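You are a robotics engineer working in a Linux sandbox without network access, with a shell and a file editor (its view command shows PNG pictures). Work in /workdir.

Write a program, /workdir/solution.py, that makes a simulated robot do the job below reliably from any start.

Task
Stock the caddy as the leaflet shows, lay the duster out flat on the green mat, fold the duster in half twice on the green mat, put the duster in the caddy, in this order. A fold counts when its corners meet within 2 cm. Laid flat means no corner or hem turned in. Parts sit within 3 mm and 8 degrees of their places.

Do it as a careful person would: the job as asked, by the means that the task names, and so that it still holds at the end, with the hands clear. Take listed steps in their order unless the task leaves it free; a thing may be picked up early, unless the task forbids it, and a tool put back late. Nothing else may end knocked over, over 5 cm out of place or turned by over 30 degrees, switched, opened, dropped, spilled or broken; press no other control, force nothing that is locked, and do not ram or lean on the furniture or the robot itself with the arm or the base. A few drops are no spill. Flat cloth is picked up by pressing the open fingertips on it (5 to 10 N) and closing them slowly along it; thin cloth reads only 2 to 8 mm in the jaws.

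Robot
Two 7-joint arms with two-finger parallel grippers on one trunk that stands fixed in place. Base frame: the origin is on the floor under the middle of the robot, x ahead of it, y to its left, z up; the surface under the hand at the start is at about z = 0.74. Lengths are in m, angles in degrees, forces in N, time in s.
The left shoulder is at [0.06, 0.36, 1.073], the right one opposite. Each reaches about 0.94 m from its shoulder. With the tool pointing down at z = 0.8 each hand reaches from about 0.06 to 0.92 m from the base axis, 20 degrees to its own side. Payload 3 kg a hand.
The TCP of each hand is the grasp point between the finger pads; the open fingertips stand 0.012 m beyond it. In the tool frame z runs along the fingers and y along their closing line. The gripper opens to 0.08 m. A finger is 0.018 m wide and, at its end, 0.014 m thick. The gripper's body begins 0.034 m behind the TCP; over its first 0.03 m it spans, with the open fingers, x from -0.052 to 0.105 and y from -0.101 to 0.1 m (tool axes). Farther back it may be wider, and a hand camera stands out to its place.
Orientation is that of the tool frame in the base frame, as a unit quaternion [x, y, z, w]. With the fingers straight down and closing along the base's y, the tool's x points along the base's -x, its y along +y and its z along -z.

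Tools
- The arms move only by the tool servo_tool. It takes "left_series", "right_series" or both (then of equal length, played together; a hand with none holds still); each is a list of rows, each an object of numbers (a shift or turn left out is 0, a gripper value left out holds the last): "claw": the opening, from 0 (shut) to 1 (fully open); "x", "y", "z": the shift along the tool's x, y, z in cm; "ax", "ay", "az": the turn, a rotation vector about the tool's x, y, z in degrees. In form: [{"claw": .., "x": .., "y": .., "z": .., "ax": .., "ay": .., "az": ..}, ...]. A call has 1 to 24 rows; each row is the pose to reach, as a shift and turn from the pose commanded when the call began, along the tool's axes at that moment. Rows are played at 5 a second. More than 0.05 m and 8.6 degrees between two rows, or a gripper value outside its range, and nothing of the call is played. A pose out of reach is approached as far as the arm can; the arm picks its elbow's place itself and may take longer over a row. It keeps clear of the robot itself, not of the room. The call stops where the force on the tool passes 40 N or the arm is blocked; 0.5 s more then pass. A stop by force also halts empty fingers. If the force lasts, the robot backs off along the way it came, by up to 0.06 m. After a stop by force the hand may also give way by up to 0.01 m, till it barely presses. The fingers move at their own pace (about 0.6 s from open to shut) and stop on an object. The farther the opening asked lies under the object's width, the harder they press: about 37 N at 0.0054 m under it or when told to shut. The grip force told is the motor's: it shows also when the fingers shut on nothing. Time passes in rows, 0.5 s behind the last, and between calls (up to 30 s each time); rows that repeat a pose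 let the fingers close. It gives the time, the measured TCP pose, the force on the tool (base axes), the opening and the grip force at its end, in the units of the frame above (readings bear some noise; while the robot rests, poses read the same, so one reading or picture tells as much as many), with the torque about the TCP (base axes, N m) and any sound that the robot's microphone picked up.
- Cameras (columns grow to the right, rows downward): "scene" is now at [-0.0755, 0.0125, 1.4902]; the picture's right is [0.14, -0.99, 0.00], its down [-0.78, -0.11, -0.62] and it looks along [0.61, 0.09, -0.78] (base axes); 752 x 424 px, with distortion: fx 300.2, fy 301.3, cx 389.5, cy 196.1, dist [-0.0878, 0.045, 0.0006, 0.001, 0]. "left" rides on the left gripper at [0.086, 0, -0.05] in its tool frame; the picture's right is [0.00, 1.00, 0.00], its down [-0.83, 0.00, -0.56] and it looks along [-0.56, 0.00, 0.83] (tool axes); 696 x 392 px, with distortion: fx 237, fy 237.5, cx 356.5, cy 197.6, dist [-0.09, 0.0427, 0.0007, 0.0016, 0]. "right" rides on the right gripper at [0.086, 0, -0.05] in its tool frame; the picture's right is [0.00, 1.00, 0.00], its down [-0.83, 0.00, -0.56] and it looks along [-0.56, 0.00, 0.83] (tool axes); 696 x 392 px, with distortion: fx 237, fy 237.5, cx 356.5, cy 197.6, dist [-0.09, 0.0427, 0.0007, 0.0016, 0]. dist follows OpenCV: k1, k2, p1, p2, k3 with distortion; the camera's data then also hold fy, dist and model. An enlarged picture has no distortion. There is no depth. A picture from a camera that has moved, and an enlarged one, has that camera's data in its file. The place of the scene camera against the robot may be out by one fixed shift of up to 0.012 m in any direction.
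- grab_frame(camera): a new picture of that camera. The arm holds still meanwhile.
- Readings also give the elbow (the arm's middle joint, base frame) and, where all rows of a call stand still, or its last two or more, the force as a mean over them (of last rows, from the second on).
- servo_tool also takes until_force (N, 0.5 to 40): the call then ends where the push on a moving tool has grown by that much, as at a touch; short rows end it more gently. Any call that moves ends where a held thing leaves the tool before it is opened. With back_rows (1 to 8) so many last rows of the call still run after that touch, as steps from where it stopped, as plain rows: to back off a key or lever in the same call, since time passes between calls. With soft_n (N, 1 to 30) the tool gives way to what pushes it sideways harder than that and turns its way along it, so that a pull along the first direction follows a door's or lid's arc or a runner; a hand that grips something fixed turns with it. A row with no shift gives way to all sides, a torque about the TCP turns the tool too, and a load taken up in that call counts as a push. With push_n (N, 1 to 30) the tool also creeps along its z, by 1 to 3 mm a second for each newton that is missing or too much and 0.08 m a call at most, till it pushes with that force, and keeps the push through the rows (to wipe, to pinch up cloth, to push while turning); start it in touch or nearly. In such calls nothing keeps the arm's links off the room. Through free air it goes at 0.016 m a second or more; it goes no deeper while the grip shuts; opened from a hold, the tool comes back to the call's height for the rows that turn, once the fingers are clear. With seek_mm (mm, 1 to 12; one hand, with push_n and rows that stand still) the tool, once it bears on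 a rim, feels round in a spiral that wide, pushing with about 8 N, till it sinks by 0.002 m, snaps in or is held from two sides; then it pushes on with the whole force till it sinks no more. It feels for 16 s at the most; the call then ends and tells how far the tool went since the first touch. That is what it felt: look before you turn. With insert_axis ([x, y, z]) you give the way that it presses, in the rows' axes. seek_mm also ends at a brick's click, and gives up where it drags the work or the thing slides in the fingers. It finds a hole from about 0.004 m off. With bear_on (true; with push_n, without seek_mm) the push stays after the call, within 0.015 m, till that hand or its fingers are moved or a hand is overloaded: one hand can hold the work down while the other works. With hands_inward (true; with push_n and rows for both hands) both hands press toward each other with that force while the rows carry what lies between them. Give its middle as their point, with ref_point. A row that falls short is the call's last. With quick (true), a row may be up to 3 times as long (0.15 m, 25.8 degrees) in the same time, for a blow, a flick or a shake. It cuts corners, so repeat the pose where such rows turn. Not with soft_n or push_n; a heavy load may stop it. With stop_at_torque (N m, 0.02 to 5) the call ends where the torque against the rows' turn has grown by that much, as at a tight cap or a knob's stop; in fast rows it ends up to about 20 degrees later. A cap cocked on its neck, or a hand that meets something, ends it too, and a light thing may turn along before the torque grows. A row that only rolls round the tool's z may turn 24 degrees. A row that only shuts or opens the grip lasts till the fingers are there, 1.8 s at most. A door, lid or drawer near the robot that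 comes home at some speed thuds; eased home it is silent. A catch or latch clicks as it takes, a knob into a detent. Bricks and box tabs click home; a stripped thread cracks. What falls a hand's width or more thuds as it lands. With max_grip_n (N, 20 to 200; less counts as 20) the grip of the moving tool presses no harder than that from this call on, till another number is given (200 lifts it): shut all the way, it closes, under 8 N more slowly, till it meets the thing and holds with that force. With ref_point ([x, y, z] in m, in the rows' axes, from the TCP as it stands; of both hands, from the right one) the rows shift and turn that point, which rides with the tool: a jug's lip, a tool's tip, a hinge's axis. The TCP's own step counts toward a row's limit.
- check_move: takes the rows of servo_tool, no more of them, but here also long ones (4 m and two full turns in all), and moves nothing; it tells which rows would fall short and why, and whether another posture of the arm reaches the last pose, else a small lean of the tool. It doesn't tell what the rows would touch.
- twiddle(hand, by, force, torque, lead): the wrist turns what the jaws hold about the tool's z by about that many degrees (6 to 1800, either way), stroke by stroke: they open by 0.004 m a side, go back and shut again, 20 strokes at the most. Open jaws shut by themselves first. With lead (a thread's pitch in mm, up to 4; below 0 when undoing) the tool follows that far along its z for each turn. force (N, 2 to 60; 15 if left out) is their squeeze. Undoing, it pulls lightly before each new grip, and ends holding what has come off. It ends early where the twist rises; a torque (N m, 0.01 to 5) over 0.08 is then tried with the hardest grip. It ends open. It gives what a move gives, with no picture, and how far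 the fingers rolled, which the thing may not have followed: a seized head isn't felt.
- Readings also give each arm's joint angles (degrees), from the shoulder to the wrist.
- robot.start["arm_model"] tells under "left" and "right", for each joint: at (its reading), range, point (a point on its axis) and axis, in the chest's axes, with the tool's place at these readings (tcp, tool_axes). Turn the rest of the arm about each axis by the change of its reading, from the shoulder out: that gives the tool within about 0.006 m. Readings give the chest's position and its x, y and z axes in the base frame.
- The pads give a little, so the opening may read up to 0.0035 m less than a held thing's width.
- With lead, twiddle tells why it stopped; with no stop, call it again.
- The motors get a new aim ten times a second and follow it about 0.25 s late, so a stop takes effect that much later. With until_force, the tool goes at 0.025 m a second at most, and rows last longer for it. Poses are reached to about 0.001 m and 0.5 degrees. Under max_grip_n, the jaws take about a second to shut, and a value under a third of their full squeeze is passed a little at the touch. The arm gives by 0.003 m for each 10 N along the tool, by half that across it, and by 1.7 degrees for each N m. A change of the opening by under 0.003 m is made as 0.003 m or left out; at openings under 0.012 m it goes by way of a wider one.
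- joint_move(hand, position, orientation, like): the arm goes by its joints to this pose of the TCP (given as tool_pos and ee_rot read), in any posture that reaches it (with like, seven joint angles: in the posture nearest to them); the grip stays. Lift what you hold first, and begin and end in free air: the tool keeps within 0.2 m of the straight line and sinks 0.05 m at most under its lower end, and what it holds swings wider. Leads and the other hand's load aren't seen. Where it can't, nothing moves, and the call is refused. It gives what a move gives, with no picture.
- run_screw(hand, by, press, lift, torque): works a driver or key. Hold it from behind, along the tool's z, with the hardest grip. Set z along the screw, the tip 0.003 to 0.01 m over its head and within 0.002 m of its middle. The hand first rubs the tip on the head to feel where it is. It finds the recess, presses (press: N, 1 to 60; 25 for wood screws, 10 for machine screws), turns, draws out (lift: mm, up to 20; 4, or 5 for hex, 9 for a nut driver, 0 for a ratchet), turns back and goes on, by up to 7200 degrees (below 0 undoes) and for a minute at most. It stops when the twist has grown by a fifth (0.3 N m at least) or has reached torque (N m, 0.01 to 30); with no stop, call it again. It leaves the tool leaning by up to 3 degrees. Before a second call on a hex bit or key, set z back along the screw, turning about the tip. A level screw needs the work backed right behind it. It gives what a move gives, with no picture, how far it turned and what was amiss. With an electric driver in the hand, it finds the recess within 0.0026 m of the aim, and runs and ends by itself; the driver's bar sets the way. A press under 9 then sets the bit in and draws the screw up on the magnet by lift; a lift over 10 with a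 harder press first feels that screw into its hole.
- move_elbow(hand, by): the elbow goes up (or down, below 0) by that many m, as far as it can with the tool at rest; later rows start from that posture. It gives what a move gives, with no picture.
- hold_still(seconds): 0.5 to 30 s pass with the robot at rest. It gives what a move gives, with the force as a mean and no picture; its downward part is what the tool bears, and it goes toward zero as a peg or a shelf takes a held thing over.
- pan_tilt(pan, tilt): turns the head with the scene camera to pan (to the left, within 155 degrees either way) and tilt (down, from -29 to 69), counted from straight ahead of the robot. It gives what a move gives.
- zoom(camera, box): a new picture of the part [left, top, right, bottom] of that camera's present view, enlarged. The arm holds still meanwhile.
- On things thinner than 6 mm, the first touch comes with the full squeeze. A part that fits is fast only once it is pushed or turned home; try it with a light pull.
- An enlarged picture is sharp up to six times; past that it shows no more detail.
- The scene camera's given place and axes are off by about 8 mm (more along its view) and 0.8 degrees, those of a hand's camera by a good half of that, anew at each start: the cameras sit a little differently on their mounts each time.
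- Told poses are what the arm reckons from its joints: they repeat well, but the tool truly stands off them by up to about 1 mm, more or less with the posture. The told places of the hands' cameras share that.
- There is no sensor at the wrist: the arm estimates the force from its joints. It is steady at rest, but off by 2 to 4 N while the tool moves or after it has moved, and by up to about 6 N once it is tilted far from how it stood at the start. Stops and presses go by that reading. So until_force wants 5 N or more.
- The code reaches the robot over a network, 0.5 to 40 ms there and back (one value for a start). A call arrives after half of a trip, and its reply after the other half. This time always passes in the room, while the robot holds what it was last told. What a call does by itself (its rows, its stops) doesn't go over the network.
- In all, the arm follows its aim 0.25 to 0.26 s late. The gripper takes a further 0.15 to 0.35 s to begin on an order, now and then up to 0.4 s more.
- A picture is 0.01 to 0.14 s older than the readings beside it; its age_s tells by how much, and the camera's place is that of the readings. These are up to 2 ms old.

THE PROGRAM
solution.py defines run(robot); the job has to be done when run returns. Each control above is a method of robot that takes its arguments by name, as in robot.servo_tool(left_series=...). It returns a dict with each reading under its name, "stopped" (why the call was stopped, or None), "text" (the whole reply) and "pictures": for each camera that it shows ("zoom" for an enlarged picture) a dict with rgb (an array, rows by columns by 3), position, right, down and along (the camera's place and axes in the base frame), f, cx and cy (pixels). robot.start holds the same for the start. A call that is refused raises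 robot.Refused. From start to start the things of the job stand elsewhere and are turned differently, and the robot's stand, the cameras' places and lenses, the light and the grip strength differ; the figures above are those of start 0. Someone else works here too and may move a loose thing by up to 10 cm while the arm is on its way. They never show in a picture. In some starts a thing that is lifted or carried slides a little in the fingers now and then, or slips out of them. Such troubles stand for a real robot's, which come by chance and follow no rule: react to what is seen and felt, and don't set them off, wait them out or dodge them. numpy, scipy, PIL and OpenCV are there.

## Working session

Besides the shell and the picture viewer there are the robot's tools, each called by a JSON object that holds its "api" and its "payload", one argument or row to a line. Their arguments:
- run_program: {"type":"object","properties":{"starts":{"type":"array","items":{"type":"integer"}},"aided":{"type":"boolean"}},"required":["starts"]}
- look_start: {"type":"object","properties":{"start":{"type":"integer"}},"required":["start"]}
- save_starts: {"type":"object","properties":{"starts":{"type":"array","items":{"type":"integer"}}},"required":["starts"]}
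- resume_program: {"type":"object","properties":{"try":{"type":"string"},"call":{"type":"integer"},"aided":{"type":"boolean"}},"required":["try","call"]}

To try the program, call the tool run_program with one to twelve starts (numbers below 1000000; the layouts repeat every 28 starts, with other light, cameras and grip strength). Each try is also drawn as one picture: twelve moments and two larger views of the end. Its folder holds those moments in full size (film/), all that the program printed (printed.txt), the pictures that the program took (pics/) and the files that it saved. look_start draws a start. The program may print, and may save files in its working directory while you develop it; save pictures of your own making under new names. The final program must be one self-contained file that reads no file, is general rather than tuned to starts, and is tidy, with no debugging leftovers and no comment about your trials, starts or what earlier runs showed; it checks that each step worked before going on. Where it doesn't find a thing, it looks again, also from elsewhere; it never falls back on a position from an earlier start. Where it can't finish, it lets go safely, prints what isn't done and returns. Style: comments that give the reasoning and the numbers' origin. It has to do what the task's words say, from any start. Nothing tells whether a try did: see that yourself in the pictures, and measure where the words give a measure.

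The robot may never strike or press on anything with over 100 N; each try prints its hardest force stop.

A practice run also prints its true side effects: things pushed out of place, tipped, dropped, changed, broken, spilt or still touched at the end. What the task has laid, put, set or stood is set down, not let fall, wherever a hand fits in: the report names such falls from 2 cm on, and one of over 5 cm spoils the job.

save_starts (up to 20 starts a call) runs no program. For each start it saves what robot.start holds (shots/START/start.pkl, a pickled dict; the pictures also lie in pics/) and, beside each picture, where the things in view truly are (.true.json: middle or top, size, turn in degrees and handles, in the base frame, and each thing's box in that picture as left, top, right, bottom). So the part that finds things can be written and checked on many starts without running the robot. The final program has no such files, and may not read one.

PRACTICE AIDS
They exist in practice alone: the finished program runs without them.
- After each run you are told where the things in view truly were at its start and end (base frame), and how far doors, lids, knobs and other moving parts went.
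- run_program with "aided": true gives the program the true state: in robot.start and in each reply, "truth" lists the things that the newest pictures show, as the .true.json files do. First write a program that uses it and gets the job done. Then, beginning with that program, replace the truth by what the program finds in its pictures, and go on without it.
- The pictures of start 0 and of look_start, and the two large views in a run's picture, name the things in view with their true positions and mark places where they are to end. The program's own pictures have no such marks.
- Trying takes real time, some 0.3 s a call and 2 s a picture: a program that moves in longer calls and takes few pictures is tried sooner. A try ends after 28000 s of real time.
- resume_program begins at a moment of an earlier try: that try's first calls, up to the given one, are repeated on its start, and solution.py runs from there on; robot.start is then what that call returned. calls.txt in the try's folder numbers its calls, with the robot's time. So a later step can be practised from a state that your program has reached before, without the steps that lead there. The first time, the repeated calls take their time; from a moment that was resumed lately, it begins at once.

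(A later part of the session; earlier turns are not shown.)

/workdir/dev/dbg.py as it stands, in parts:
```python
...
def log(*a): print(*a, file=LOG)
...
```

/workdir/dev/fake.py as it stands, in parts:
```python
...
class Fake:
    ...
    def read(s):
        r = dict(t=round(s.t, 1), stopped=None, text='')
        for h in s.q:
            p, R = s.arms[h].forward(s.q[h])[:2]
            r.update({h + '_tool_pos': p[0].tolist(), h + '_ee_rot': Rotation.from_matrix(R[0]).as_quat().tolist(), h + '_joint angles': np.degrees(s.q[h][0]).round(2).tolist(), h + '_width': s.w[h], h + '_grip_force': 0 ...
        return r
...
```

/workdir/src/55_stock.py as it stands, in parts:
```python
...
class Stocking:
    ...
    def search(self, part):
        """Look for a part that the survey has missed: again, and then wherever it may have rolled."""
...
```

```bash
cd /workdir; cat dev/dbg.py; cat dev/k0.py; cat dev/s5.py; cat dev/w1.py; cat dev/variants.txt; cat src/45_caddy.py | sed -n 1,70p
```

```text
# ======================================================================= development only
import pickle, time
np.set_printoptions(precision=4, suppress=True, linewidth=200)
LOG = open("log.txt", "w", buffering=1)
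T0 = time.time()
def log(*a): print(*a, file=LOG)
_call = Rig.call
def call(self, name, **k):
    r = _call(self, name, **k)
    self.n = getattr(self, "n", 0) + 1
    if r.get("truth"): self.truth = r["truth"]
    if r.get("stopped") or "short" in r.get("text", ""):
        log("   call", self.n, name, "|", " ".join(l for l in r.get("text", r["stopped"]).split("\n") if not l.startswith(("left_", "right_", "t:", "chest", "head", "left joints", "right joints", "stops so")))[:150], [(h, (self.pose(h)[0] * 1000).round().tolist(), self.force(h).round().tolist()) for h in HANDS if h + "_series" in k])
    return r
Rig.call = call
VIEWS = []
_view = Rig.view
def view(self, camera, picture):
    v = _view(self, camera, picture)
    VIEWS.append(dict(camera=camera, picture=picture, origin=self.origin.copy(), axes=self.axes.copy(), mounts=dict(self.mounts), grey=self.greys[camera],
                      truth=getattr(self, "truth", None), last={k: x for k, x in self.last.items() if k not in ("pictures", "truth", "text")}, tag=getattr(self, "tag", "")))
    return v
Rig.view = view
def dump(): pickle.dump(VIEWS, open("views.pkl", "wb"))
def thing(rig, n):
    for t in getattr(rig, "truth", None) or []:
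        if t["name"] == n: return t
def T(rig, p): return (np.array(p) - rig.origin) @ rig.axes
def corners(rig): return T(rig, thing(rig, "duster")["own_corners"])
def gaps(rig, tag):
    t = thing(rig, "duster")
    if t is None: return log(tag, "no truth")
    K = corners(rig); log(tag, "open", t["lies_open"], "top %.3f" % (t["top_z"] - .74), (K * 1000).round().astype(int).tolist(), "gaps", [int(1000 * length(K[i] - K[j])) for i in range(4) for j in range(i)])
def state(rig, h, tag=""):
    L = rig.last; log(tag, "t", L["t"], "real %.0f" % (time.time() - T0), h, rig.pose(h)[0], "F", rig.force(h).round(1), "w", L[h + "_width"], "g", L[h + "_grip_force"], "q", L[h + "_joint angles"])
def resumed(robot, start):
    s0 = pickle.load(open("/workdir/shots/%d/start.pkl" % (start % 28), "rb"))
    if "arm_model" not in robot.start:
        r = robot.hold_still(seconds=0.5)
        class Wrap:
            def __getattr__(s, n): return getattr(robot, n)
        w = Wrap(); w.start = dict(r, arm_model=s0["arm_model"], pictures=s0["pictures"]); return w
    return robot
# cloth-only development: the caddy is not stocked, but the planner treats it as stocked
SHOTS = []
def tile(im, tag):
    s = min(300 / im.shape[1], 300 / im.shape[0]); im = cv2.resize(im, None, fx=s, fy=s, interpolation=cv2.INTER_AREA)
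    cv2.putText(im, tag, (3, 14), 0, .45, (0, 0, 0), 3); cv2.putText(im, tag, (3, 14), 0, .45, (0, 255, 255), 1); SHOTS.append(im)
    cv2.imwrite("t%02d.jpg" % len(SHOTS), im); return im
def marks(im, P, col, r=2, text=None):
    for k, p in enumerate(P):
        u = (int((0.25 - (p[1] - CEN[1]) ) * 600), int((0.25 - (p[0] - CEN[0])) * 600)); cv2.circle(im, u, r, col, -1 if r < 4 else 1)
        if text: cv2.putText(im, str(k), (u[0] + 4, u[1] - 3), 0, .4, col, 1)
CEN = [0.06, 0.0]
_shape_in = shape_in
LAST = {}
def shape_in(view, *a):
    LAST["view"] = view; return _shape_in(view, *a)
_look = Duster.look
def look(self, expected):
    rig = self.rig; rig.tag = "top"; s = _look(self, expected); rig.tag = ""; VIEWS[-1]["held"] = self.held
    CEN[:] = [0.05, 0.0] if s.middle[1] < 0.2 and s.middle[0] < 0.2 else s.middle
    rgb, seen = LAST["view"].colours(level_grid(CEN, 0.25, 0.004, 1 / 600)); im = np.ascontiguousarray((rgb * seen[..., None]).astype(np.uint8)[::-1, ::-1, ::-1])
    t = thing(rig, "duster"); LAST["K"] = corners(rig) if t else None
    if t: marks(im, corners(rig), (255, 0, 0), 2, True)
    log("%6.1f" % rig.last["t"], "call", rig.n, "LOOK area %.3f" % (s.area / SIDE ** 2), "mid", (s.middle * 1000).round(), "sides", (s.lengths * 1000).round(), "short", (s.shortfalls * 1000).round(), "real %.0f" % (time.time() - T0))
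    gaps(rig, "        truth")
    LAST["im"] = tile(im, "%d c%d a%.2f o%s" % (len(SHOTS) + 1, rig.n, s.area / SIDE ** 2, t and t["lies_open"])); return s
Duster.look = look
_take = Duster.take
def take(self, grips, hands):
    for g, (h, _, _) in zip(grips, hands): marks(LAST["im"], [g.point], (0, 0, 255) if h == "right" else (0, 255, 0), 5)
    cv2.imwrite("t%02d.jpg" % len(SHOTS), LAST["im"])
    r = _take(self, grips, hands); rig = self.rig
    log("%6.1f" % rig.last["t"], "call", rig.n, "take", r, [(h, (g.point * 1000).round().tolist(), "slide" if g.edge else "tip", round(rig.opening(h) * 1000, 1)) for g, (h, _, _) in zip(grips, hands)]); return r
Duster.take = take
_pl = Duster.plan_lay
def pl(self, grips, outcome, span):
    t = time.process_time(); r = _pl(self, grips, outcome, span)
    if r[0] < 1e9 or len(grips) == 2: log("        plan", len(grips), "span %.3f->%.3f" % (length(grips[0].point - grips[-1].point), span), "KITE" if outcome is KITE else "TRI" if outcome is TRIANGLE else "SQUARE", "cost %.1f" % r[0], r[1] and (r[1][0], r[1][2].round(3).tolist(), round(float(r[1][3]), 1)), "cpu %.1f" % (time.process_time() - t))
    return r
Duster.plan_lay = pl
_pf = Duster.fold
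def pf(self, choices, *a):
    costs = self.rate([[stations(grip, steps) for grip, steps in moves] for moves, _, _ in choices])[0]
    log("        plan fold", [(int(i), choices[i][1][-1].round(1).tolist(), round(float(costs[i]), 1), round(float(choices[i][2]), 1)) for i in np.argsort(costs + [c[2] for c in choices])[:3]]); return _pf(self, choices, *a)
Duster.fold = pf
_lg = Duster.let_go
def lg(self, strokes, *a):
    log("        let go", "span %.3f" % length(self.rig.pose("left")[0] - self.rig.pose("right")[0]) if len(strokes) == 2 else "", [(h, round(self.rig.opening(h) * 1000, 1), (self.rig.pose(h)[0] * 1000).round().tolist()) for h in strokes]); return _lg(self, strokes, *a)
Duster.let_go = lg
_pinch = Duster.pinch
def pinch(self, hand, grip, low):
    r = _pinch(self, hand, grip, low); rig = self.rig
    log("        pinch", hand, r, "w %.1f z %.1f" % (1000 * rig.opening(hand), 1000 * rig.pose(hand)[0][2]), "F", rig.force(hand).round(), "open %.0f" % (1000 * grip.opening)); return r
Duster.pinch = pinch
def cloth_setup(robot):
    rig = Rig(robot); find_table(rig)
    hand = min(HANDS, key=lambda h: length(rig.arms[h].shoulder[:2] - [0.05, 0.33])); rig.park(other(hand))
    views = calibrate(rig, hand, True); log("fine", rig.origin, heading(rig.axes[:, 0]), rig.mounts[hand])
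    s = Stocking(rig, hand); s.seated = list(PARTS); s.set_caddy(caddy_in(views) or Caddy([0.01, 0.306], 0)); v = look_from(rig, [hand], [0.15, 0.3, 0], 0.42); lf = leaflet_in(views + [v]); log("leaflet", lf and lf.centre); rig.solids["leaflet"] = lf or rig.solids["leaflet"]
    rig.solids["unseen"] = block([0.15, 0.47], [0.2, 0.56], 0.1)
    rig.park(hand); calibrate(rig, other(hand), False); log("second", rig.mounts[other(hand)])
    pickle.dump(dict(origin=rig.origin, axes=rig.axes, mounts=rig.mounts, greys=rig.greys, caddy=(s.caddy.middle, s.caddy.turn), leaflet=vars(rig.solids['leaflet']), hand=hand, start={k: v for k, v in robot.start.items() if k != "pictures"}), open("setup.pkl", "wb"))
    return rig, s
def cloth_resume(robot, run):
    d = pickle.load(open("/workdir/runs/%s/setup.pkl" % run, "rb")); r = robot.hold_still(seconds=0.5)
    class Wrap:
        def __getattr__(s, n): return getattr(robot, n)
    w = Wrap(); w.start = dict(r, arm_model=d["start"]["arm_model"]); rig = Rig(w); rig.n = 1
    rig.set_frame(d["origin"], d["axes"]); rig.mounts, rig.greys = d["mounts"], d["greys"]; keep_out(rig)
    s = Stocking(rig, d["hand"]); s.seated = list(PARTS); s.set_caddy(Caddy(*d["caddy"])); rig.solids["unseen"] = block([0.15, 0.47], [0.2, 0.56], 0.1)
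    rig.solids["leaflet"] = Solid(**d["leaflet"]); pickle.dump(d, open("setup.pkl", "wb"))
    return rig, s

_c3 = Rig.call
def c3(self, name, **k):
    r = _c3(self, name, **k)
    if "meet the other arm" in r.get("text", ""): log("        model gap %.3f" % arms_apart(*(self.arms[h].balls(self.joints(h)) for h in HANDS))[0][0], [((self.pose(h)[0] * 1000).round().tolist(), self.last[h + "_joint angles"]) for h in HANDS])
    return r
Rig.call = c3
_tips = Shape.tips
def tips(self, held):
    out = _tips(self, held); K = LAST.get("K")
    if K is not None: log("        tips", [((t.point * 1000).round().astype(int).tolist(), round(float(t.chance), 2), "c%d:%d" % (np.argmin(np.linalg.norm(K[:, :2] - t.point, axis=1)), 1000 * np.linalg.norm(K[:, :2] - t.point, axis=1).min())) for t in sorted(out, key=lambda t: -t.chance)[:5]])
    return out
Shape.tips = tips
TRUTH = {}
NAMES = [p.name for p in PARTS]
_c2 = Rig.call
def call2(self, name, **k):
    r = _c2(self, name, **k)
    for t in r.get("truth") or []:
        if t["name"] in NAMES + ["duster"]: TRUTH[t["name"]] = t
        if t["name"] == "caddy" and "top" in t: TRUTH["caddy"] = t
    return r
Rig.call = call2
def tinfo(rig, placed):
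    t = TRUTH.get(placed.part.name)
    return "" if t is None else "err %s tilt %s" % (((placed.point(stature(placed.part) / 2) - T(rig, t["centre"])) * 1000).round(1), t.get("tilt"))
def show(r, rig): return "%s score %.2f up %s %s" % ((r.foot * 1000).round(), r.score, r.upright(), tinfo(rig, r)) if isinstance(r, Placed) else r
def traced(name):
    f = getattr(Stocking, name)
    def g(self, *a, **k):
        rig = self.rig; who = getattr(a[0], "part", a[0]).name if a and name != "look_over" else ""
        if name != "best_place": rig.tag = name + " " + who
        r = f(self, *a, **k); extra = ""
        if name == "measure":
            h = self.in_hand(); p = rig.pose(self.hand)[0]; t = TRUTH.get(who); c = TRUTH.get("caddy")
            extra = "foot-hole %s tilt %.1f grip %.1f %s" % (((h.foot - self.caddy.hole(h.part)) * 1000).round(1), np.degrees(np.arccos(min(1, h.axes[2, 2]))), 1000 * (p[2] - h.foot[2] - h.part.grip), tinfo(rig, h))
        log("%6.1f" % rig.last["t"], name, who, "->", show(r, rig), extra); return r
    setattr(Stocking, name, g)
for n in "survey search best_place approach grasp measure insert check_seat stand_up put_down".split(): traced(n)
_fih = find_in_hand
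def find_in_hand(e, v, R, d):
    r = _fih(e, v, R, d); log("        in hand score %.2f moved" % r.score, ((r.foot - e.foot) * 1000).round(1), "turned %.1f" % angle_between(r.axes, e.axes)); return r
import os
def variant():
    for i in range(1000):
        try: os.mkdir("/workdir/ctr/%d" % i); return i
        except FileExistsError: pass
DEV = dict(cap=850, scap=420, lenient=True, stock=True)
def noted(name):
    f = getattr(Duster, name)
    def g(self, *a):
        log("        " + name, *a); return f(self, *a)
    setattr(Duster, name, g)
for name in ("smooth", "peel", "draw_onto_mat", "put_away"): noted(name)
_reach = Duster.reach
def reach_(self, *a):
    r = _reach(self, *a)
    if r is None: log("        no reach")
    return r
Duster.reach = reach_
_spread = Duster.spread
def spread_(self):
    if self.rig.last["t"] > DEV["cap"]: raise Unfinished("time cap")
    return _spread(self)
Duster.spread = spread_
def stack(d, tag):
    if not thing(d.rig, "duster"): return
    K = corners(d.rig) * 1000; D = K[:, None] - K; u, v = d.creases; A = K[d.order]
    log("RESULT %s gap %d (%d) " % (tag, np.linalg.norm(D, axis=2).max(), np.linalg.norm(D[..., :2], axis=2).max()) + ' '.join('(%d,%d,z%d)' % ((a - A[0])[:2] @ u, (a - A[0])[:2] @ v, a[2]) for a in A), "area %.3f" % (d.shape.area / SIDE ** 2), (d.shape.lengths * 1000).round().astype(int).tolist(), (d.shape.shortfalls * 1000).round().astype(int).tolist())
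_lf = Duster.lay_flat
def lf(self):
    _lf(self); log("FLAT", self.rig.n)
    if thing(self.rig, "duster"): F = corners(self.rig)[:, :2]; self.F = F - F.mean(0)
Duster.lay_flat = lf
_f0 = Duster.fold
def f0(self, *a):
    n = self.creases; r = _f0(self, *a)
    if self.creases is not n:
        if len(n) < 2: log("FOLD%d" % len(self.creases), self.rig.n, self.creases[-1])
        if len(n) == 1 and hasattr(self, "F"):
            u, v = self.creases; self.order = np.argsort([(3 if p @ u > 0 else 2) if p @ v > 0 else (0 if p @ u > 0 else 1) for p in self.F])
        if len(n): stack(self, "fold2" if len(n) == 1 else "stow")
    return r
Duster.fold = f0
def finish(self, key):
    for name, *arguments in TUNE[key]:
        getattr(self, name)(*arguments); self.look(self.shape.middle); stack(self, "  %s%s" % (name, arguments or ""))
if "TUNE" in globals() and "after2" in TUNE: Duster.finish = finish
_neat = Duster.neat
def neat(self, *a):
    r = _neat(self, *a)
    if not r: log("RESULT NOT NEAT", a, "area %.3f" % (self.shape.area / SIDE ** 2), (self.shape.lengths * 1000).round())
    return r or DEV["lenient"]
Duster.neat = neat
_srun = Stocking.run
def srun(self):
    try:
        if not DEV["stock"]: raise Unfinished("skipped")
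        _srun(self); log("STOCKED t %.0f" % self.rig.last["t"])
    except Unfinished as e:
        log("STOCKING FAILED", e); print("stocking failed:", e)
        if len(self.rig.loads[self.hand]): self.put_down(self.held.part)
        if self.caddy is None: self.survey()
        self.seated = list(PARTS); self.set_caddy(self.caddy)
Stocking.run = srun
_appr = Stocking.approach
def appr(self, placed):
    if self.rig.last["t"] > DEV["scap"]: raise Unfinished("time cap")
    return _appr(self, placed)
Stocking.approach = appr
_cal = calibrate
def calibrate(rig, hand, move_mat):
    r = _cal(rig, hand, move_mat); log("fine" if move_mat else "second", rig.origin, heading(rig.axes[:, 0]), rig.mounts[hand]); return r
_run = run
def run(robot):
    try:
        lines = open("/workdir/dev/variants.txt").read().strip().split("\n"); V = variant() % len(lines); log("VARIANT", V, lines[V]); v = eval("dict(%s)" % lines[V]); DEV.update(v)
        if "TUNE" in globals(): TUNE.update(v)
        for t in robot.start.get("truth") or []:
            if t["name"] in NAMES: TRUTH[t["name"]] = t
        _run(robot)
    finally: dump(); log("real %.0f" % (time.time() - T0))
stock=False, cap=700, trials=[(1,0.034,1.5),(2,0.034,1.5),(1,0.034,4),(2,0.034,4),(1,-0.03,0),(0,0.034,4)], final=(1,0.034,4)
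cloth=False, scap=900, drop=["wax","humidifier","slide","tube"]
stock=False, cap=700, trials=[(2,0.034,4),(1,0.034,4),(1,-0.03,0),(2,0.034,1.5),(1,0.034,1.5),(0,0.034,4)], final=(2,0.034,4)
stock=False, cap=700, trials=[(1,0.034,4),(1,-0.03,0),(2,0.034,4),(1,0.034,1.5),(2,0.034,1.5),(0,0.034,4)], final=(1,0.034,4)
cloth=False, scap=900, drop=["guitar","fret","wax","slide"]
stock=False, cap=700, trials=[(1,-0.03,0),(1,0.034,1.5),(2,0.034,1.5),(1,0.034,4),(2,0.034,4),(0,0.034,4)], final=(2,0.034,4)
stock=False, cap=700, trials=[(2,0.034,1.5),(1,0.034,4),(2,0.034,4),(1,0.034,1.5),(1,-0.03,0),(0,0.034,4)], final=(1,0.034,4)
cloth=False, scap=900, drop=["fret","humidifier","slide","tube"]
stock=False, cap=700, trials=[(1,0.034,1.5),(2,0.034,1.5),(1,0.034,4),(2,0.034,4),(1,-0.03,0),(0,0.034,4)], final=(1,0.034,4)
stock=False, cap=700, trials=[(2,0.034,4),(1,0.034,4),(1,-0.03,0),(2,0.034,1.5),(1,0.034,1.5),(0,0.034,4)], final=(2,0.034,4)
stock=False, cap=700, trials=[(1,0.034,4),(1,-0.03,0),(2,0.034,4),(1,0.034,1.5),(2,0.034,1.5),(0,0.034,4)], final=(1,0.034,4)
stock=False, cap=700, trials=[(1,-0.03,0),(1,0.034,1.5),(2,0.034,1.5),(1,0.034,4),(2,0.034,4),(0,0.034,4)], final=(2,0.034,4)

# ------------------------------------------------------------------------ caddy and leaflet

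class Caddy:
    """Where the caddy stands. Its own x runs from the tray to the row of holes."""

    TRAY_MIDDLE, TRAY_HALF = np.array([-0.025, 0.0]), np.array([0.097, 0.099])

    def __init__(self, middle, turn):
        self.middle, self.turn = np.array(middle, float), turn

    def place(self, local, z):
        local = np.asarray(local)
        xy = self.middle + local @ spin(self.turn)[:2, :2].T
        return np.concatenate([xy, np.full(local.shape[:-1] + (1,), z)], -1)

    def hole(self, part):
        return self.place([HOLE_ROW, part.hole], RIM)

    def solids(self):
        """The rack with the holes, and the tray's three other walls."""
        pieces = {"rack": ([HOLE_ROW, 0], [0.028, CADDY_HALF[1]]), "near wall": ([0.003 - CADDY_HALF[0], 0], [0.003, CADDY_HALF[1]]),
                  "left wall": ([0, CADDY_HALF[1] - 0.003], [CADDY_HALF[0], 0.003]),
                  "right wall": ([0, 0.003 - CADDY_HALF[1]], [CADDY_HALF[0], 0.003])}
        return {name: Solid(self.place(middle, RIM / 2), at(half, RIM / 2), spin(self.turn)) for name, (middle, half) in pieces.items()}

    def local(self, points):
        return (np.asarray(points)[..., :2] - self.middle) @ spin(self.turn)[:2, :2]

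    def in_tray(self, points, margin=0.0):
        return (np.abs(self.local(points) - self.TRAY_MIDDLE) < self.TRAY_HALF - margin).all(-1)

    def walls(self, points, margin=0.0):
        """Which of the places are on the wood round the tray."""
        return (np.abs(self.local(points)) < CADDY_HALF + margin).all(-1) & ~self.in_tray(points, margin)

    def floor(self, points):
        """The height at which a thing would rest at each of these places."""
        on_mat = (np.abs(np.asarray(points)[..., :2]) < MAT_HALF).all(-1)
        return np.select([self.in_tray(points), self.walls(points), on_mat], [FELT, RIM, MAT_TOP], 0.0)

    @classmethod
    def pattern(cls, local):
        """1 where the top of the caddy is wood, 0 in the tray, in the holes and around it."""
        wood = (np.abs(local) < CADDY_HALF).all(-1) & ~(np.abs(local - cls.TRAY_MIDDLE) < cls.TRAY_HALF).all(-1)
        for part in PARTS:
            wood &= np.linalg.norm(local - [HOLE_ROW, part.hole], axis=-1) > girth(part) + PLAY
        return wood.astype(np.float32)


def woodness(rgb):
    """High on the caddy's lit top; low in its holes, on felt, table and mat."""
    return np.clip(rgb[..., 0] - np.maximum(rgb[..., 2], 0.8 * rgb[..., 1]), 0, 45)


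def caddy_in(views):
    """The caddy's rough place, by matching the pattern of its top; None if it isn't in view."""
    step = 0.003
    grid = level_grid([0.03, 0.25], [0.33, 0.42], RIM, step)
    total, count = np.zeros((2,) + grid.shape[:2], np.float32)
    for view in views:
        rgb, seen = view.colours(grid)
        total += np.minimum(woodness(rgb) / 20, 1) * seen
        count += seen
    image = total / np.maximum(count, 1)
    local = level_grid([0, 0], 0.15, 0, step)[..., :2]
    best = 0.45, None
    for turn in np.arange(-40, 41, 2.0):
        pattern = Caddy.pattern(local @ spin(turn)[:2, :2])
        match = cv2.matchTemplate(image, pattern, cv2.TM_CCOEFF) / (pattern.var() * pattern.size)
```

```bash
cd /workdir; ls runs | tail -30; for n in 28 34 42 44; do echo == $n; grep -v "^   " runs/081_start$n/log.txt | cut -c1-220 | head -60; done
```

```text
079_start20
079_start23
079_start3
079_start5
079_start7
079_start9
080_start10
080_start12
080_start13
080_start14
080_start16
080_start17
080_start18
080_start21
080_start22
080_start25
080_start6
080_start8
081_start28
081_start30
081_start31
081_start34
081_start36
081_start38
081_start40
081_start41
081_start42
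081_start44
081_start49
081_start53
== 28
VARIANT 9 stock=False, cap=700, trials=[(2,0.034,4),(1,0.034,4),(1,-0.03,0),(2,0.034,1.5),(1,0.034,1.5),(0,0.034,4)], final=(2,0.034,4)
fine [0.4367 0.0162 0.74  ] 0.10157747997323226 [ 0.0074  0.0016 -0.0036  0.0018 -0.0034 -0.0094]
STOCKING FAILED skipped
  37.5 best_place guitar polish bottle -> [179. 399.   1.] score 0.61 up True err [-0.6 -0.1  1. ] tilt 0 
  37.5 best_place fret oil bottle -> [211. 475.   1.] score 0.79 up True err [0.7 0.7 1.3] tilt 0 
  37.5 best_place string wax stick -> [-147.  404.    1.] score 0.78 up True err [-1.1 -0.8  0.8] tilt 0 
  37.5 best_place soundhole humidifier -> [105. 475.   1.] score 0.99 up True err [-0.3 -0.1  1. ] tilt 0 
  37.5 best_place brass slide -> [-69. 474.   0.] score 0.50 up True err [-0.3  0.4  0.5] tilt 0 
  37.5 best_place graphite tube -> [ 58. 438.   1.] score 0.75 up True err [-0.6 -1.1  1.3] tilt 0 
  37.5 survey  -> None 
second [0.4367 0.0162 0.74  ] 0.10157747997323226 [ 0.0023 -0.0074 -0.0001 -0.0054  0.0081 -0.0026]
  77.2 call 40 LOOK area 0.327 mid [276. -78.] sides [202. 174. 169.  77.] short [19. 37. 13.  9.] real 156
 105.5 call 50 take False [('right', [292.0, -9.0], 'tip', 40.0)]
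 108.2 call 53 LOOK area 0.331 mid [275. -75.] sides [197. 168. 172.  83.] short [18. 32. 11.  9.] real 214
 126.0 call 62 take False [('right', [295.0, -12.0], 'tip', 40.0)]
 128.7 call 65 LOOK area 0.336 mid [275. -75.] sides [196. 167. 176.  83.] short [17. 30. 10.  9.] real 248
 157.1 call 74 take True [('left', [175.0, -51.0], 'slide', 1.1)]
 177.1 call 83 LOOK area 0.469 mid [ 10. -52.] sides [120. 218. 169. 319.] short [19. 19. 28.  9.] real 334
 219.4 call 98 take False [('right', [116.0, -136.0], 'slide', 39.6), ('left', [-130.0, 52.0], 'slide', 40.0)]
 230.0 call 104 LOOK area 0.457 mid [ 11. -53.] sides [119. 236. 141. 293.] short [20. 21. 42.  1.] real 419
 260.3 call 115 take True [('right', [107.0, -134.0], 'slide', 1.8), ('left', [-117.0, 37.0], 'slide', 1.8)]
 311.7 call 137 LOOK area 0.483 mid [-24. -15.] sides [168. 350. 229. 166.] short [108.   7.  14.  15.] real 563
 336.8 call 149 LOOK area 0.489 mid [-25. -16.] sides [166. 352. 229. 172.] short [108.   8.  16.  13.] real 590
 389.6 call 165 take True [('right', [123.0, 14.0], 'slide', 2.9), ('left', [-70.0, 61.0], 'slide', 2.2)]
 421.4 call 179 LOOK area 0.922 mid [ 1. 27.] sides [227. 257. 255. 228.] short [ 0.  6.  7. 15.] real 739
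 485.2 call 204 LOOK area 0.913 mid [-28. -11.] sides [231. 246. 256. 227.] short [ 1.  7.  9. 14.] real 802
 521.8 call 215 take True [('right', [65.0, -85.0], 'slide', 7.2), ('left', [65.0, 90.0], 'slide', 2.2)]
 553.1 call 229 LOOK area 0.987 mid [11.  7.] sides [256. 247. 244. 249.] short [ 5.  0. 11.  2.] real 919
 647.1 call 263 LOOK area 0.993 mid [12. 11.] sides [253. 248. 248. 248.] short [3. 0. 5. 2.] real 1025
 680.4 call 275 take True [('right', [100.0, -96.0], 'slide', 7.6), ('left', [123.0, 81.0], 'slide', 1.8)]
 708.8 call 288 LOOK area 1.004 mid [ 7. 10.] sides [250. 252. 253. 247.] short [3. 4. 2. 9.] real 1142
 735.4 call 299 LOOK area 1.005 mid [ 8. 12.] sides [249. 252. 254. 247.] short [3. 4. 1. 4.] real 1178
 800.6 call 324 LOOK area 1.018 mid [ 6. 11.] sides [249. 251. 253. 253.] short [1. 3. 1. 2.] real 1262
FLAT 324
 830.4 call 338 take False [('right', [-10.0, -90.0], 'tip', 40.0), ('left', [24.0, 112.0], 'tip', 40.0)]
 841.5 call 344 LOOK area 0.990 mid [ 5. 10.] sides [237. 253. 253. 252.] short [0. 4. 2. 3.] real 1321
real 1332
== 34
VARIANT 11 stock=False, cap=700, trials=[(1,-0.03,0),(1,0.034,1.5),(2,0.034,1.5),(1,0.034,4),(2,0.034,4),(0,0.034,4)], final=(2,0.034,4)
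fine [0.4376 0.0183 0.74  ] 0.07492516309282467 [ 0.0005 -0.0012  0.0031 -0.      0.0027 -0.0046]
STOCKING FAILED skipped
  37.7 best_place guitar polish bottle -> [-15. 460.   1.] score 0.59 up True err [1.1 1.7 0.5] tilt 0 
  37.7 best_place fret oil bottle -> [221. 484.   1.] score 0.79 up True err [2.1 2.1 1.1] tilt 0 
  37.7 best_place string wax stick -> [178. 274.   0.] score 0.94 up True err [1.  1.8 0.4] tilt 0 
  37.7 best_place soundhole humidifier -> [218. 430.   1.] score 0.95 up True err [1.1 2.1 0.9] tilt 0 
  37.7 best_place brass slide -> [-80. 447.   0.] score 0.56 up True err [0.8 1.5 0.1] tilt 0 
  37.7 best_place graphite tube -> [184. 359.   1.] score 0.85 up True err [1.2 1.9 0.9] tilt 0 
  37.7 survey  -> None 
second [0.4376 0.0183 0.74  ] 0.07492516309282467 [ 0.003   0.0016 -0.0007 -0.0044 -0.0044 -0.0021]
  83.6 call 39 LOOK area 0.326 mid [345. -25.] sides [238. 127. 119. 153.] short [29. 12. 19. 15.] real 163
 101.2 call 45 take True [('right', [259.0, -26.0], 'slide', 1.8)]
 122.6 call 54 LOOK area 0.350 mid [-13.  24.] sides [ 91. 205. 105. 270.] short [17. 10. 20.  7.] real 250
 156.3 call 66 take True [('right', [78.0, -41.0], 'slide', 1.4), ('left', [-115.0, 79.0], 'slide', 8.6)]
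 187.4 call 78 LOOK area 0.584 mid [-12. -31.] sides [253. 241. 232.  76.] short [ 6.  3. 17. 16.] real 372
 224.7 call 90 take True [('right', [-123.0, -81.0], 'slide', 1.8), ('left', [40.0, 65.0], 'slide', 6.5)]
 243.8 call 101 LOOK area 0.559 mid [-36. -41.] sides [225. 230. 244. 103.] short [ 4.  1. 12. 35.] real 477
 292.3 call 114 take True [('right', [-142.0, -84.0], 'slide', 5.4), ('left', [5.0, 55.0], 'slide', 1.4)]
 326.1 call 129 LOOK area 0.795 mid [ -3. -19.] sides [153. 258. 235. 263.] short [14.  6.  5.  2.] real 623
 376.7 call 149 take False [('left', [-92.0, 49.0], 'slide', 40.0), ('right', [-60.0, -140.0], 'slide', 40.0)]
 389.2 call 155 LOOK area 0.774 mid [ -3. -21.] sides [164. 256. 220. 263.] short [15.  2.  4.  9.] real 705
 440.6 call 170 take True [('left', [-80.0, 50.0], 'slide', 2.2), ('right', [-56.0, -142.0], 'slide', 2.9)]
 470.9 call 183 LOOK area 0.887 mid [14. 19.] sides [230. 258. 215. 251.] short [10. 10.  3.  5.] real 838
 566.4 call 217 LOOK area 1.018 mid [38. 17.] sides [244. 251. 259. 259.] short [6. 1. 7. 6.] real 939
 588.9 call 228 LOOK area 1.021 mid [39. 16.] sides [246. 252. 258. 258.] short [7. 1. 7. 6.] real 969
 599.8 call 235 LOOK area 1.029 mid [4. 2.] sides [251. 255. 258. 255.] short [9. 0. 9. 5.] real 986
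 640.8 call 255 LOOK area 1.038 mid [5. 2.] sides [251. 254. 258. 256.] short [6. 1. 1. 3.] real 1041
 674.8 call 267 take True [('left', [-128.0, -67.0], 'slide', 1.8), ('right', [73.0, -138.0], 'slide', 2.9)]
 704.7 call 281 LOOK area 0.962 mid [13. 25.] sides [234. 232. 255. 262.] short [13.  7. 14.  3.] real 1176
 818.0 call 320 LOOK area 0.972 mid [19. 20.] sides [234. 237. 256. 261.] short [12.  7.  8.  5.] real 1307
real 1315
== 42
VARIANT 6 stock=False, cap=700, trials=[(2,0.034,1.5),(1,0.034,4),(2,0.034,4),(1,0.034,1.5),(1,-0.03,0),(0,0.034,4)], final=(1,0.034,4)
fine [0.4899 0.167  0.74  ] -0.3471208439413585 [ 0.002   0.0034  0.0016 -0.0023 -0.0017 -0.0064]
STOCKING FAILED skipped
  40.7 best_place guitar polish bottle -> [175. 279.   1.] score 0.51 up True err [ 2.1 -0.8  1.2] tilt 0 
  40.7 best_place fret oil bottle -> [ 32. 451.   1.] score 0.57 up True err [3.2 1.3 1.2] tilt 0 
  40.7 best_place string wax stick -> [172. 469.   1.] score 0.88 up True err [ 4.3 -0.2  0.9] tilt 0 
  40.7 best_place soundhole humidifier -> [219. 436.   1.] score 0.92 up True err [ 4.3 -1.   1.1] tilt 0 
  40.7 best_place brass slide -> [-32. 457.   0.] score 0.46 up True err [2.7 0.8 0.4] tilt 0 
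  40.7 best_place graphite tube -> [171. 426.   1.] score 0.84 up True err [ 3.5 -0.5  1.4] tilt 0 
  40.7 survey  -> None 
second [0.4899 0.167  0.74  ] -0.3471208439413585 [ 0.002   0.0041 -0.0065  0.0095 -0.0026  0.0095]
 102.5 call 44 LOOK area 0.377 mid [309. -77.] sides [228. 119. 170. 160.] short [25. 20. 27. 34.] real 189
 117.0 call 50 take True [('left', [208.0, -66.0], 'slide', 1.8)]
 138.7 call 60 LOOK area 0.529 mid [13. 16.] sides [175. 249. 215. 296.] short [34. 20. 64.  1.] real 271
 173.8 call 72 take True [('right', [-96.0, -106.0], 'slide', 1.9), ('left', [119.0, 92.0], 'slide', 1.6)]
 210.8 call 86 LOOK area 0.533 mid [ 49. -19.] sides [292. 217. 241. 326.] short [ 6. 53. 31. 77.] real 400
 223.6 call 93 LOOK area 0.451 mid [ 58. -11.] sides [157. 348. 179. 135.] short [33.  4. 26. 18.] real 419
 270.5 call 107 take True [('right', [9.0, -67.0], 'slide', 2.1), ('left', [-15.0, 116.0], 'slide', 1.8)]
 295.5 call 117 LOOK area 0.480 mid [ 79. -23.] sides [252.  16. 199. 362.] short [22.  0.  9.  6.] real 557
 328.4 call 127 take False [('right', [142.0, -88.0], 'slide', 40.0), ('left', [126.0, 123.0], 'slide', 39.7)]
 341.9 call 133 LOOK area 0.493 mid [ 82. -24.] sides [233. 250. 240. 243.] short [  1.   4.  11. 169.] real 627
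 380.1 call 145 take True [('left', [124.0, 117.0], 'slide', 1.6), ('right', [-36.0, -116.0], 'slide', 1.6)]
 414.1 call 158 LOOK area 0.488 mid [ 30. -18.] sides [299. 117. 478. 224.] short [  5.  51. 166.  16.] real 765
 429.0 call 166 LOOK area 0.431 mid [40. -7.] sides [150. 365. 228.  75.] short [16. 13. 37.  8.] real 788
 474.8 call 181 take False [('left', [-30.0, -35.0], 'slide', 40.5), ('right', [153.0, -90.0], 'slide', 39.6)]
 487.9 call 186 LOOK area 0.391 mid [39. -1.] sides [120. 350. 219.  98.] short [15. 10. 44. 14.] real 883
 533.8 call 200 take True [('right', [-6.0, -28.0], 'slide', 2.2), ('left', [-18.0, 126.0], 'slide', 1.9)]
 561.7 call 211 LOOK area 0.372 mid [ 59. -44.] sides [169. 126. 108. 273.] short [ 5.  6. 27.  3.] real 1034
 589.0 call 221 take True [('left', [-62.0, -95.0], 'slide', 8.9)]
 613.1 call 232 LOOK area 0.530 mid [22. 10.] sides [257. 128. 175. 302.] short [27.  2. 42. 13.] real 1125
 651.0 call 244 take True [('right', [-104.0, -96.0], 'slide', 1.9), ('left', [115.0, 93.0], 'slide', 1.7)]
 684.8 call 257 LOOK area 0.644 mid [ 51. -17.] sides [285. 877. 471. 311.] short [  9.  35. 513.  49.] real 1289
 727.8 call 270 take True [('right', [-26.0, -95.0], 'slide', 1.8), ('left', [-15.0, 123.0], 'slide', 1.6)]
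 752.5 call 280 LOOK area 0.911 mid [-1.  2.] sides [220. 258. 233. 246.] short [1. 3. 1. 2.] real 1434
 853.7 call 317 LOOK area 0.997 mid [43. -2.] sides [261. 245. 245. 253.] short [ 2. 10.  2.  5.] real 1565
 904.5 call 341 LOOK area 0.997 mid [45. -2.] sides [262. 245. 244. 252.] short [ 1. 10.  1.  5.] real 1650
real 1658
== 44
VARIANT 3 stock=False, cap=700, trials=[(1,0.034,4),(1,-0.03,0),(2,0.034,4),(1,0.034,1.5),(2,0.034,1.5),(0,0.034,4)], final=(1,0.034,4)
fine [0.4365 0.0179 0.74  ] 0.10113201625662759 [ 0.0039 -0.0032 -0.0003 -0.0071  0.0059 -0.0115]
STOCKING FAILED skipped
  42.9 best_place guitar polish bottle -> [ 60. 450.   1.] score 0.51 up True err [-0.1  1.1  1. ] tilt 0 
  42.9 best_place fret oil bottle -> [-155.  353.    1.] score 0.61 up True err [-0.8  1.   1.1] tilt 0 
  42.9 best_place string wax stick -> [186. 338.   1.] score 0.86 up True err [0.1 1.1 0.8] tilt 0 
  42.9 best_place soundhole humidifier -> [227. 367.   1.] score 0.83 up True err [-0.1  1.3  1.1] tilt 0 
  42.9 best_place brass slide -> [223. 472.   0.] score 0.76 up True err [-0.8  1.5  0.2] tilt 0 
  42.9 best_place graphite tube -> [-90. 464.   1.] score 0.61 up True err [0.1 0.3 1.2] tilt 0 
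  42.9 survey  -> None 
second [0.4365 0.0179 0.74  ] 0.10113201625662759 [ 0.0027 -0.0019  0.0157 -0.0078  0.006  -0.0014]
  86.9 call 43 LOOK area 0.308 mid [266. -33.] sides [190. 161. 154. 101.] short [24. 35. 12. 12.] real 181
 117.0 call 52 take True [('left', [180.0, -37.0], 'slide', 1.9)]
 137.1 call 61 LOOK area 0.519 mid [10. -3.] sides [214. 155. 288. 165.] short [24. 39. 29.  7.] real 288
 177.2 call 74 take True [('right', [128.0, -52.0], 'slide', 1.7), ('left', [-124.0, 79.0], 'slide', 7.1)]
 207.2 call 86 LOOK area 0.518 mid [34. 12.] sides [340. 252. 210. 290.] short [ 4. 92. 29. 54.] real 419
 217.2 call 93 LOOK area 0.455 mid [42. 20.] sides [172. 321. 170. 119.] short [27.  7.  7. 23.] real 437
 274.2 call 109 take True [('right', [3.0, -53.0], 'slide', 1.7), ('left', [-53.0, 128.0], 'slide', 2.1)]
 305.6 call 123 LOOK area 0.349 mid [ 49. -37.] sides [188.  79. 136. 287.] short [15.  7. 16.  1.] real 614
 357.6 call 140 take True [('left', [137.0, 73.0], 'slide', 2.1), ('right', [-72.0, -67.0], 'slide', 1.7)]
 391.1 call 155 LOOK area 0.324 mid [58. -1.] sides [ 85. 317. 249.  62.] short [18.  4. 55. 10.] real 784
 403.5 call 161 take True [('left', [16.0, 44.0], 'slide', 2.1)]
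 424.4 call 171 LOOK area 0.528 mid [2. 3.] sides [193. 267. 155. 296.] short [11. 56. 19. 38.] real 854
 456.9 call 184 take True [('right', [126.0, -37.0], 'slide', 1.7), ('left', [-134.0, 72.0], 'slide', 2.3)]
 484.8 call 195 LOOK area 0.592 mid [35. 19.] sides [ 99. 223. 372. 199.] short [23.  0. 18. 22.] real 969
 536.1 call 211 take True [('right', [-0.0, -64.0], 'slide', 1.9), ('left', [192.0, -10.0], 'slide', 1.7)]
 566.9 call 224 LOOK area 0.987 mid [-10.   7.] sides [255. 246. 246. 252.] short [15. 17.  7.  5.] real 1120
 671.5 call 263 LOOK area 0.994 mid [-8.  6.] sides [254. 249. 246. 250.] short [12.  6.  2.  4.] real 1249
 701.7 call 279 LOOK area 0.991 mid [-11.   7.] sides [254. 247. 245. 250.] short [12.  5.  1.  5.] real 1287
real 1293
```

```bash
cd /workdir; cat > dev/seq.py <<'E'
import sys, re, glob
for run in sys.argv[1:]:
    for d in sorted(glob.glob('runs/%s_start*' % run), key=lambda s: int(s.split('start')[1])):
        try: L = open(d + '/log.txt').read().split('\n')
        except: continue
        out, plan = [], None
        for l in L:
            m = re.search(r'plan (\d) span ([\d.]+)->([\d.]+) (\w+)', l)
            if m: plan = m.group(4)[0] if not (m.group(4) == 'SQUARE' and float(m.group(3)) < .3) else 'H'
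            if 'plan fold' in l: plan = 'F'
            m = re.search(r'take (True|False)', l)
            if m: out.append(plan + ('' if m.group(1) == 'True' else 'x') + ('*' if m.group(1) == 'True' and plan in 'KTS' and max(map(float, re.findall(r"'(?:slide|tip)', ([\d.]+)", l))) > 2.6 else ''))
            m = re.search(r'LOOK area ([\d.]+)', l)
            if m: out.append('%d' % round(100 * float(m.group(1))))
            s = l.strip()
            if s in ('peel', 'smooth', 'iron', 'unroll', 'draw_onto_mat'): out.append(s[:2])
            if l.startswith('FLAT'): break
        t = [l for l in L[:L.index(l) + 1] if 'LOOK' in l]
        if t: print(d[5:], ' '.join(out), 'FLAT' if l.startswith('FLAT') else '--', int(float(t[-1].split()[0]) - float(t[0].split()[0])))
E
python3 dev/seq.py 075 076 077 078 079 080 081
```

```text
075_start0 33 Kx 33 Kx 34 Kx 35 K 52 Tx 51 T 58 S 91 sm 101 sm 101 Hx 99 H 92 sm 100 sm 101 H 101 FLAT 682
075_start1 32 K* 52 T 54 S 94 sm 95 H 90 sm 100 sm 100 H 100 sm 100 H 89 sm 99 sm 100 sm 101 H 100 sm 101 FLAT 858
075_start2 29 K 50 T 53 pe 46 S* 75 H 85 sm 90 sm 92 sm 92 H 102 sm 103 FLAT 636
075_start4 35 K 48 T* 47 T 50 pe 48 S* 46 T 42 pe 39 S 73 K* 47 T* 49 pe 44 S* 81 H 43 S* 45 S* 39 K 72 T 59 S 52 S* 46 K 45 T 56 -- 1263
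075_start5 34 K 57 T 57 Sx 54 S 87 sm 100 sm 100 H 100 sm 98 H 97 sm 92 H 95 sm 95 H 95 sm 94 H 95 sm 97 sm 97 H 95 sm 98 H 96 sm 92 H 94 sm 94 H 95 sm 92 H 93 sm 95 sm 96 H 92 sm 88 H 94 sm 93 H 94 sm 93 H 94 -- 2497
075_start7 34 K 35 K 45 T 44 pe 38 S* 60 S 93 sm 101 sm 101 H 101 sm 103 sm 103 H 102 sm 102 FLAT 614
075_start9 34 K 52 T 50 pe 46 S* 40 S 35 K 54 T 51 pe 51 S* 97 sm 96 H 90 sm 93 sm 95 H 101 FLAT 939
075_start11 35 K 56 T 57 S* 56 S 101 sm 102 sm 102 H 103 FLAT 320
075_start14 38 K 50 T 59 S 90 sm 102 dr 104 FLAT 288
075_start15 30 K 41 T* 45 pe 41 S 102 dr 102 FLAT 213
075_start20 34 K 59 T 53 pe 45 S 88 sm 82 H 66 Sx 65 T 52 pe 50 S 80 H 102 FLAT 623
075_start23 30 K 48 T 49 pe 43 S 47 T 48 pe 46 S 102 dr 101 FLAT 403
076_start14 49 F 22 26 -- 38
077_start14 49 F 25 26 -- 41
078_start14 49 F 25 24 -- 42
079_start0 33 Kx 33 Kx 34 Kx 35 K* 45 T* 61 S 86 sm 90 sm 93 H 102 FLAT 515
079_start1 32 K 39 T 42 Tx 44 T 44 pe 44 S 34 Sx 32 S 42 K 44 K 44 K* 45 K 32 K 32 K 22 K 24 -- 708
079_start2 29 K 58 T* 57 S 86 sm 100 sm 100 H 102 sm 102 H 100 sm 101 S 103 sm 103 sm 103 dr 103 FLAT 673
079_start3 33 K 38 K* 54 T* 41 pe 39 S 39 S 91 sm 100 sm 102 H 103 sm 103 dr 104 FLAT 624
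079_start5 34 K 53 T* 53 pe 46 S 90 sm 84 H 101 sm 101 FLAT 426
079_start7 34 K 45 K 52 T 58 S 85 sm 93 sm 99 sm 100 sm 101 H 102 sm 102 FLAT 537
079_start9 34 K 58 T* 49 pe 48 S 86 sm 85 H 88 sm 102 sm 102 H 102 FLAT 536
079_start11 35 K 52 T 56 Sx 55 S 90 sm 93 sm 93 H 104 FLAT 446
079_start14 38 K 43 T 55 Sx 56 S 88 sm 102 sm 102 H 100 sm 103 H 91 sm 103 FLAT 530
079_start15 30 K 47 Kx 47 K* 35 T 47 pe 46 S 81 H 101 sm 101 dr 101 FLAT 378
079_start20 34 K 53 T 50 pe 45 S 47 S 49 K 61 T 61 S 90 sm 93 sm 104 sm 103 H 104 sm 104 sm 104 FLAT 756
079_start23 30 K* 54 T 50 pe 48 S 93 sm 92 H 100 sm 103 FLAT 383
080_start6 32 Kx 37 K 39 T 44 pe 42 Sx 42 T 48 pe 44 S 79 H 96 sm 98 sm 99 -- 572
080_start8 29 K 33 T* 44 pe 37 S 90 sm 87 H 101 sm 101 sm 101 FLAT 385
080_start10 35 K 41 T 52 pe 45 S 80 H 95 sm 92 Hx 92 S 102 sm 102 FLAT 507
080_start12 29 K* 56 T 50 pe 45 S 80 H 85 sm 88 H 76 S 100 sm 101 dr 102 FLAT 579
080_start13 28 K 40 T 64 Sx 63 S 82 H 99 sm 101 H 80 S 100 sm 102 sm 102 -- 626
080_start14 38 K 61 T 53 pe 46 S 48 S 102 dr 102 FLAT 292
080_start16 31 K 58 T 48 pe 48 S 82 H 101 sm 102 dr 103 FLAT 346
080_start17 28 K 48 T 52 pe 45 S 49 Sx 49 S 50 K 47 T 52 pe 44 S 78 H 98 sm 101 sm 101 dr 100 -- 704
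080_start18 28 K 44 Tx 41 K 47 Tx 48 T 47 pe 39 S 89 sm 89 H 96 sm 97 -- 645
080_start21 34 K 49 Tx 50 T* 41 pe 41 S 89 sm 83 H 101 sm 102 FLAT 502
080_start22 28 K* 29 K 44 Tx 44 T 48 pe 40 Sx 40 pe 39 Sx 37 S 88 sm 97 sm 98 -- 597
080_start25 31 K 60 T 52 pe 45 S 41 T 67 S 98 sm 99 sm 100 H 99 sm 101 sm 101 FLAT 586
081_start28 33 Kx 33 Kx 34 K 47 Tx 46 T 48 pe 49 S* 92 sm 91 H 99 sm 99 H 100 sm 100 ir 102 FLAT 723
081_start31 33 K 52 T 50 pe 49 S 83 H 74 Sx 72 S 101 dr 102 ir 103 FLAT 478
081_start34 33 K 35 T* 58 S* 56 S* 80 Hx 77 H 89 sm 102 sm 102 dr 103 ir 104 S* 96 sm 97 -- 734
081_start36 29 K* 44 T 48 pe 44 S* 94 sm 87 H 101 ir 102 FLAT 424
081_start38 35 K 52 T 56 Sx 56 S 103 sm 104 ir 105 FLAT 305
081_start40 29 K 44 Tx 43 T* 44 T 59 S 101 sm 102 ir 103 FLAT 409
081_start42 38 K 53 T 53 pe 45 S 48 Sx 49 T 49 pe 43 Sx 39 S 37 K* 53 T 64 S 91 sm 100 sm 100 -- 802
081_start44 31 K 52 T* 52 pe 46 S 35 S 32 K 53 T 59 S 99 sm 99 sm 99 -- 614
081_start49 34 K* 78 H 100 sm 100 sm 100 H 102 sm 104 ir 105 FLAT 350
```

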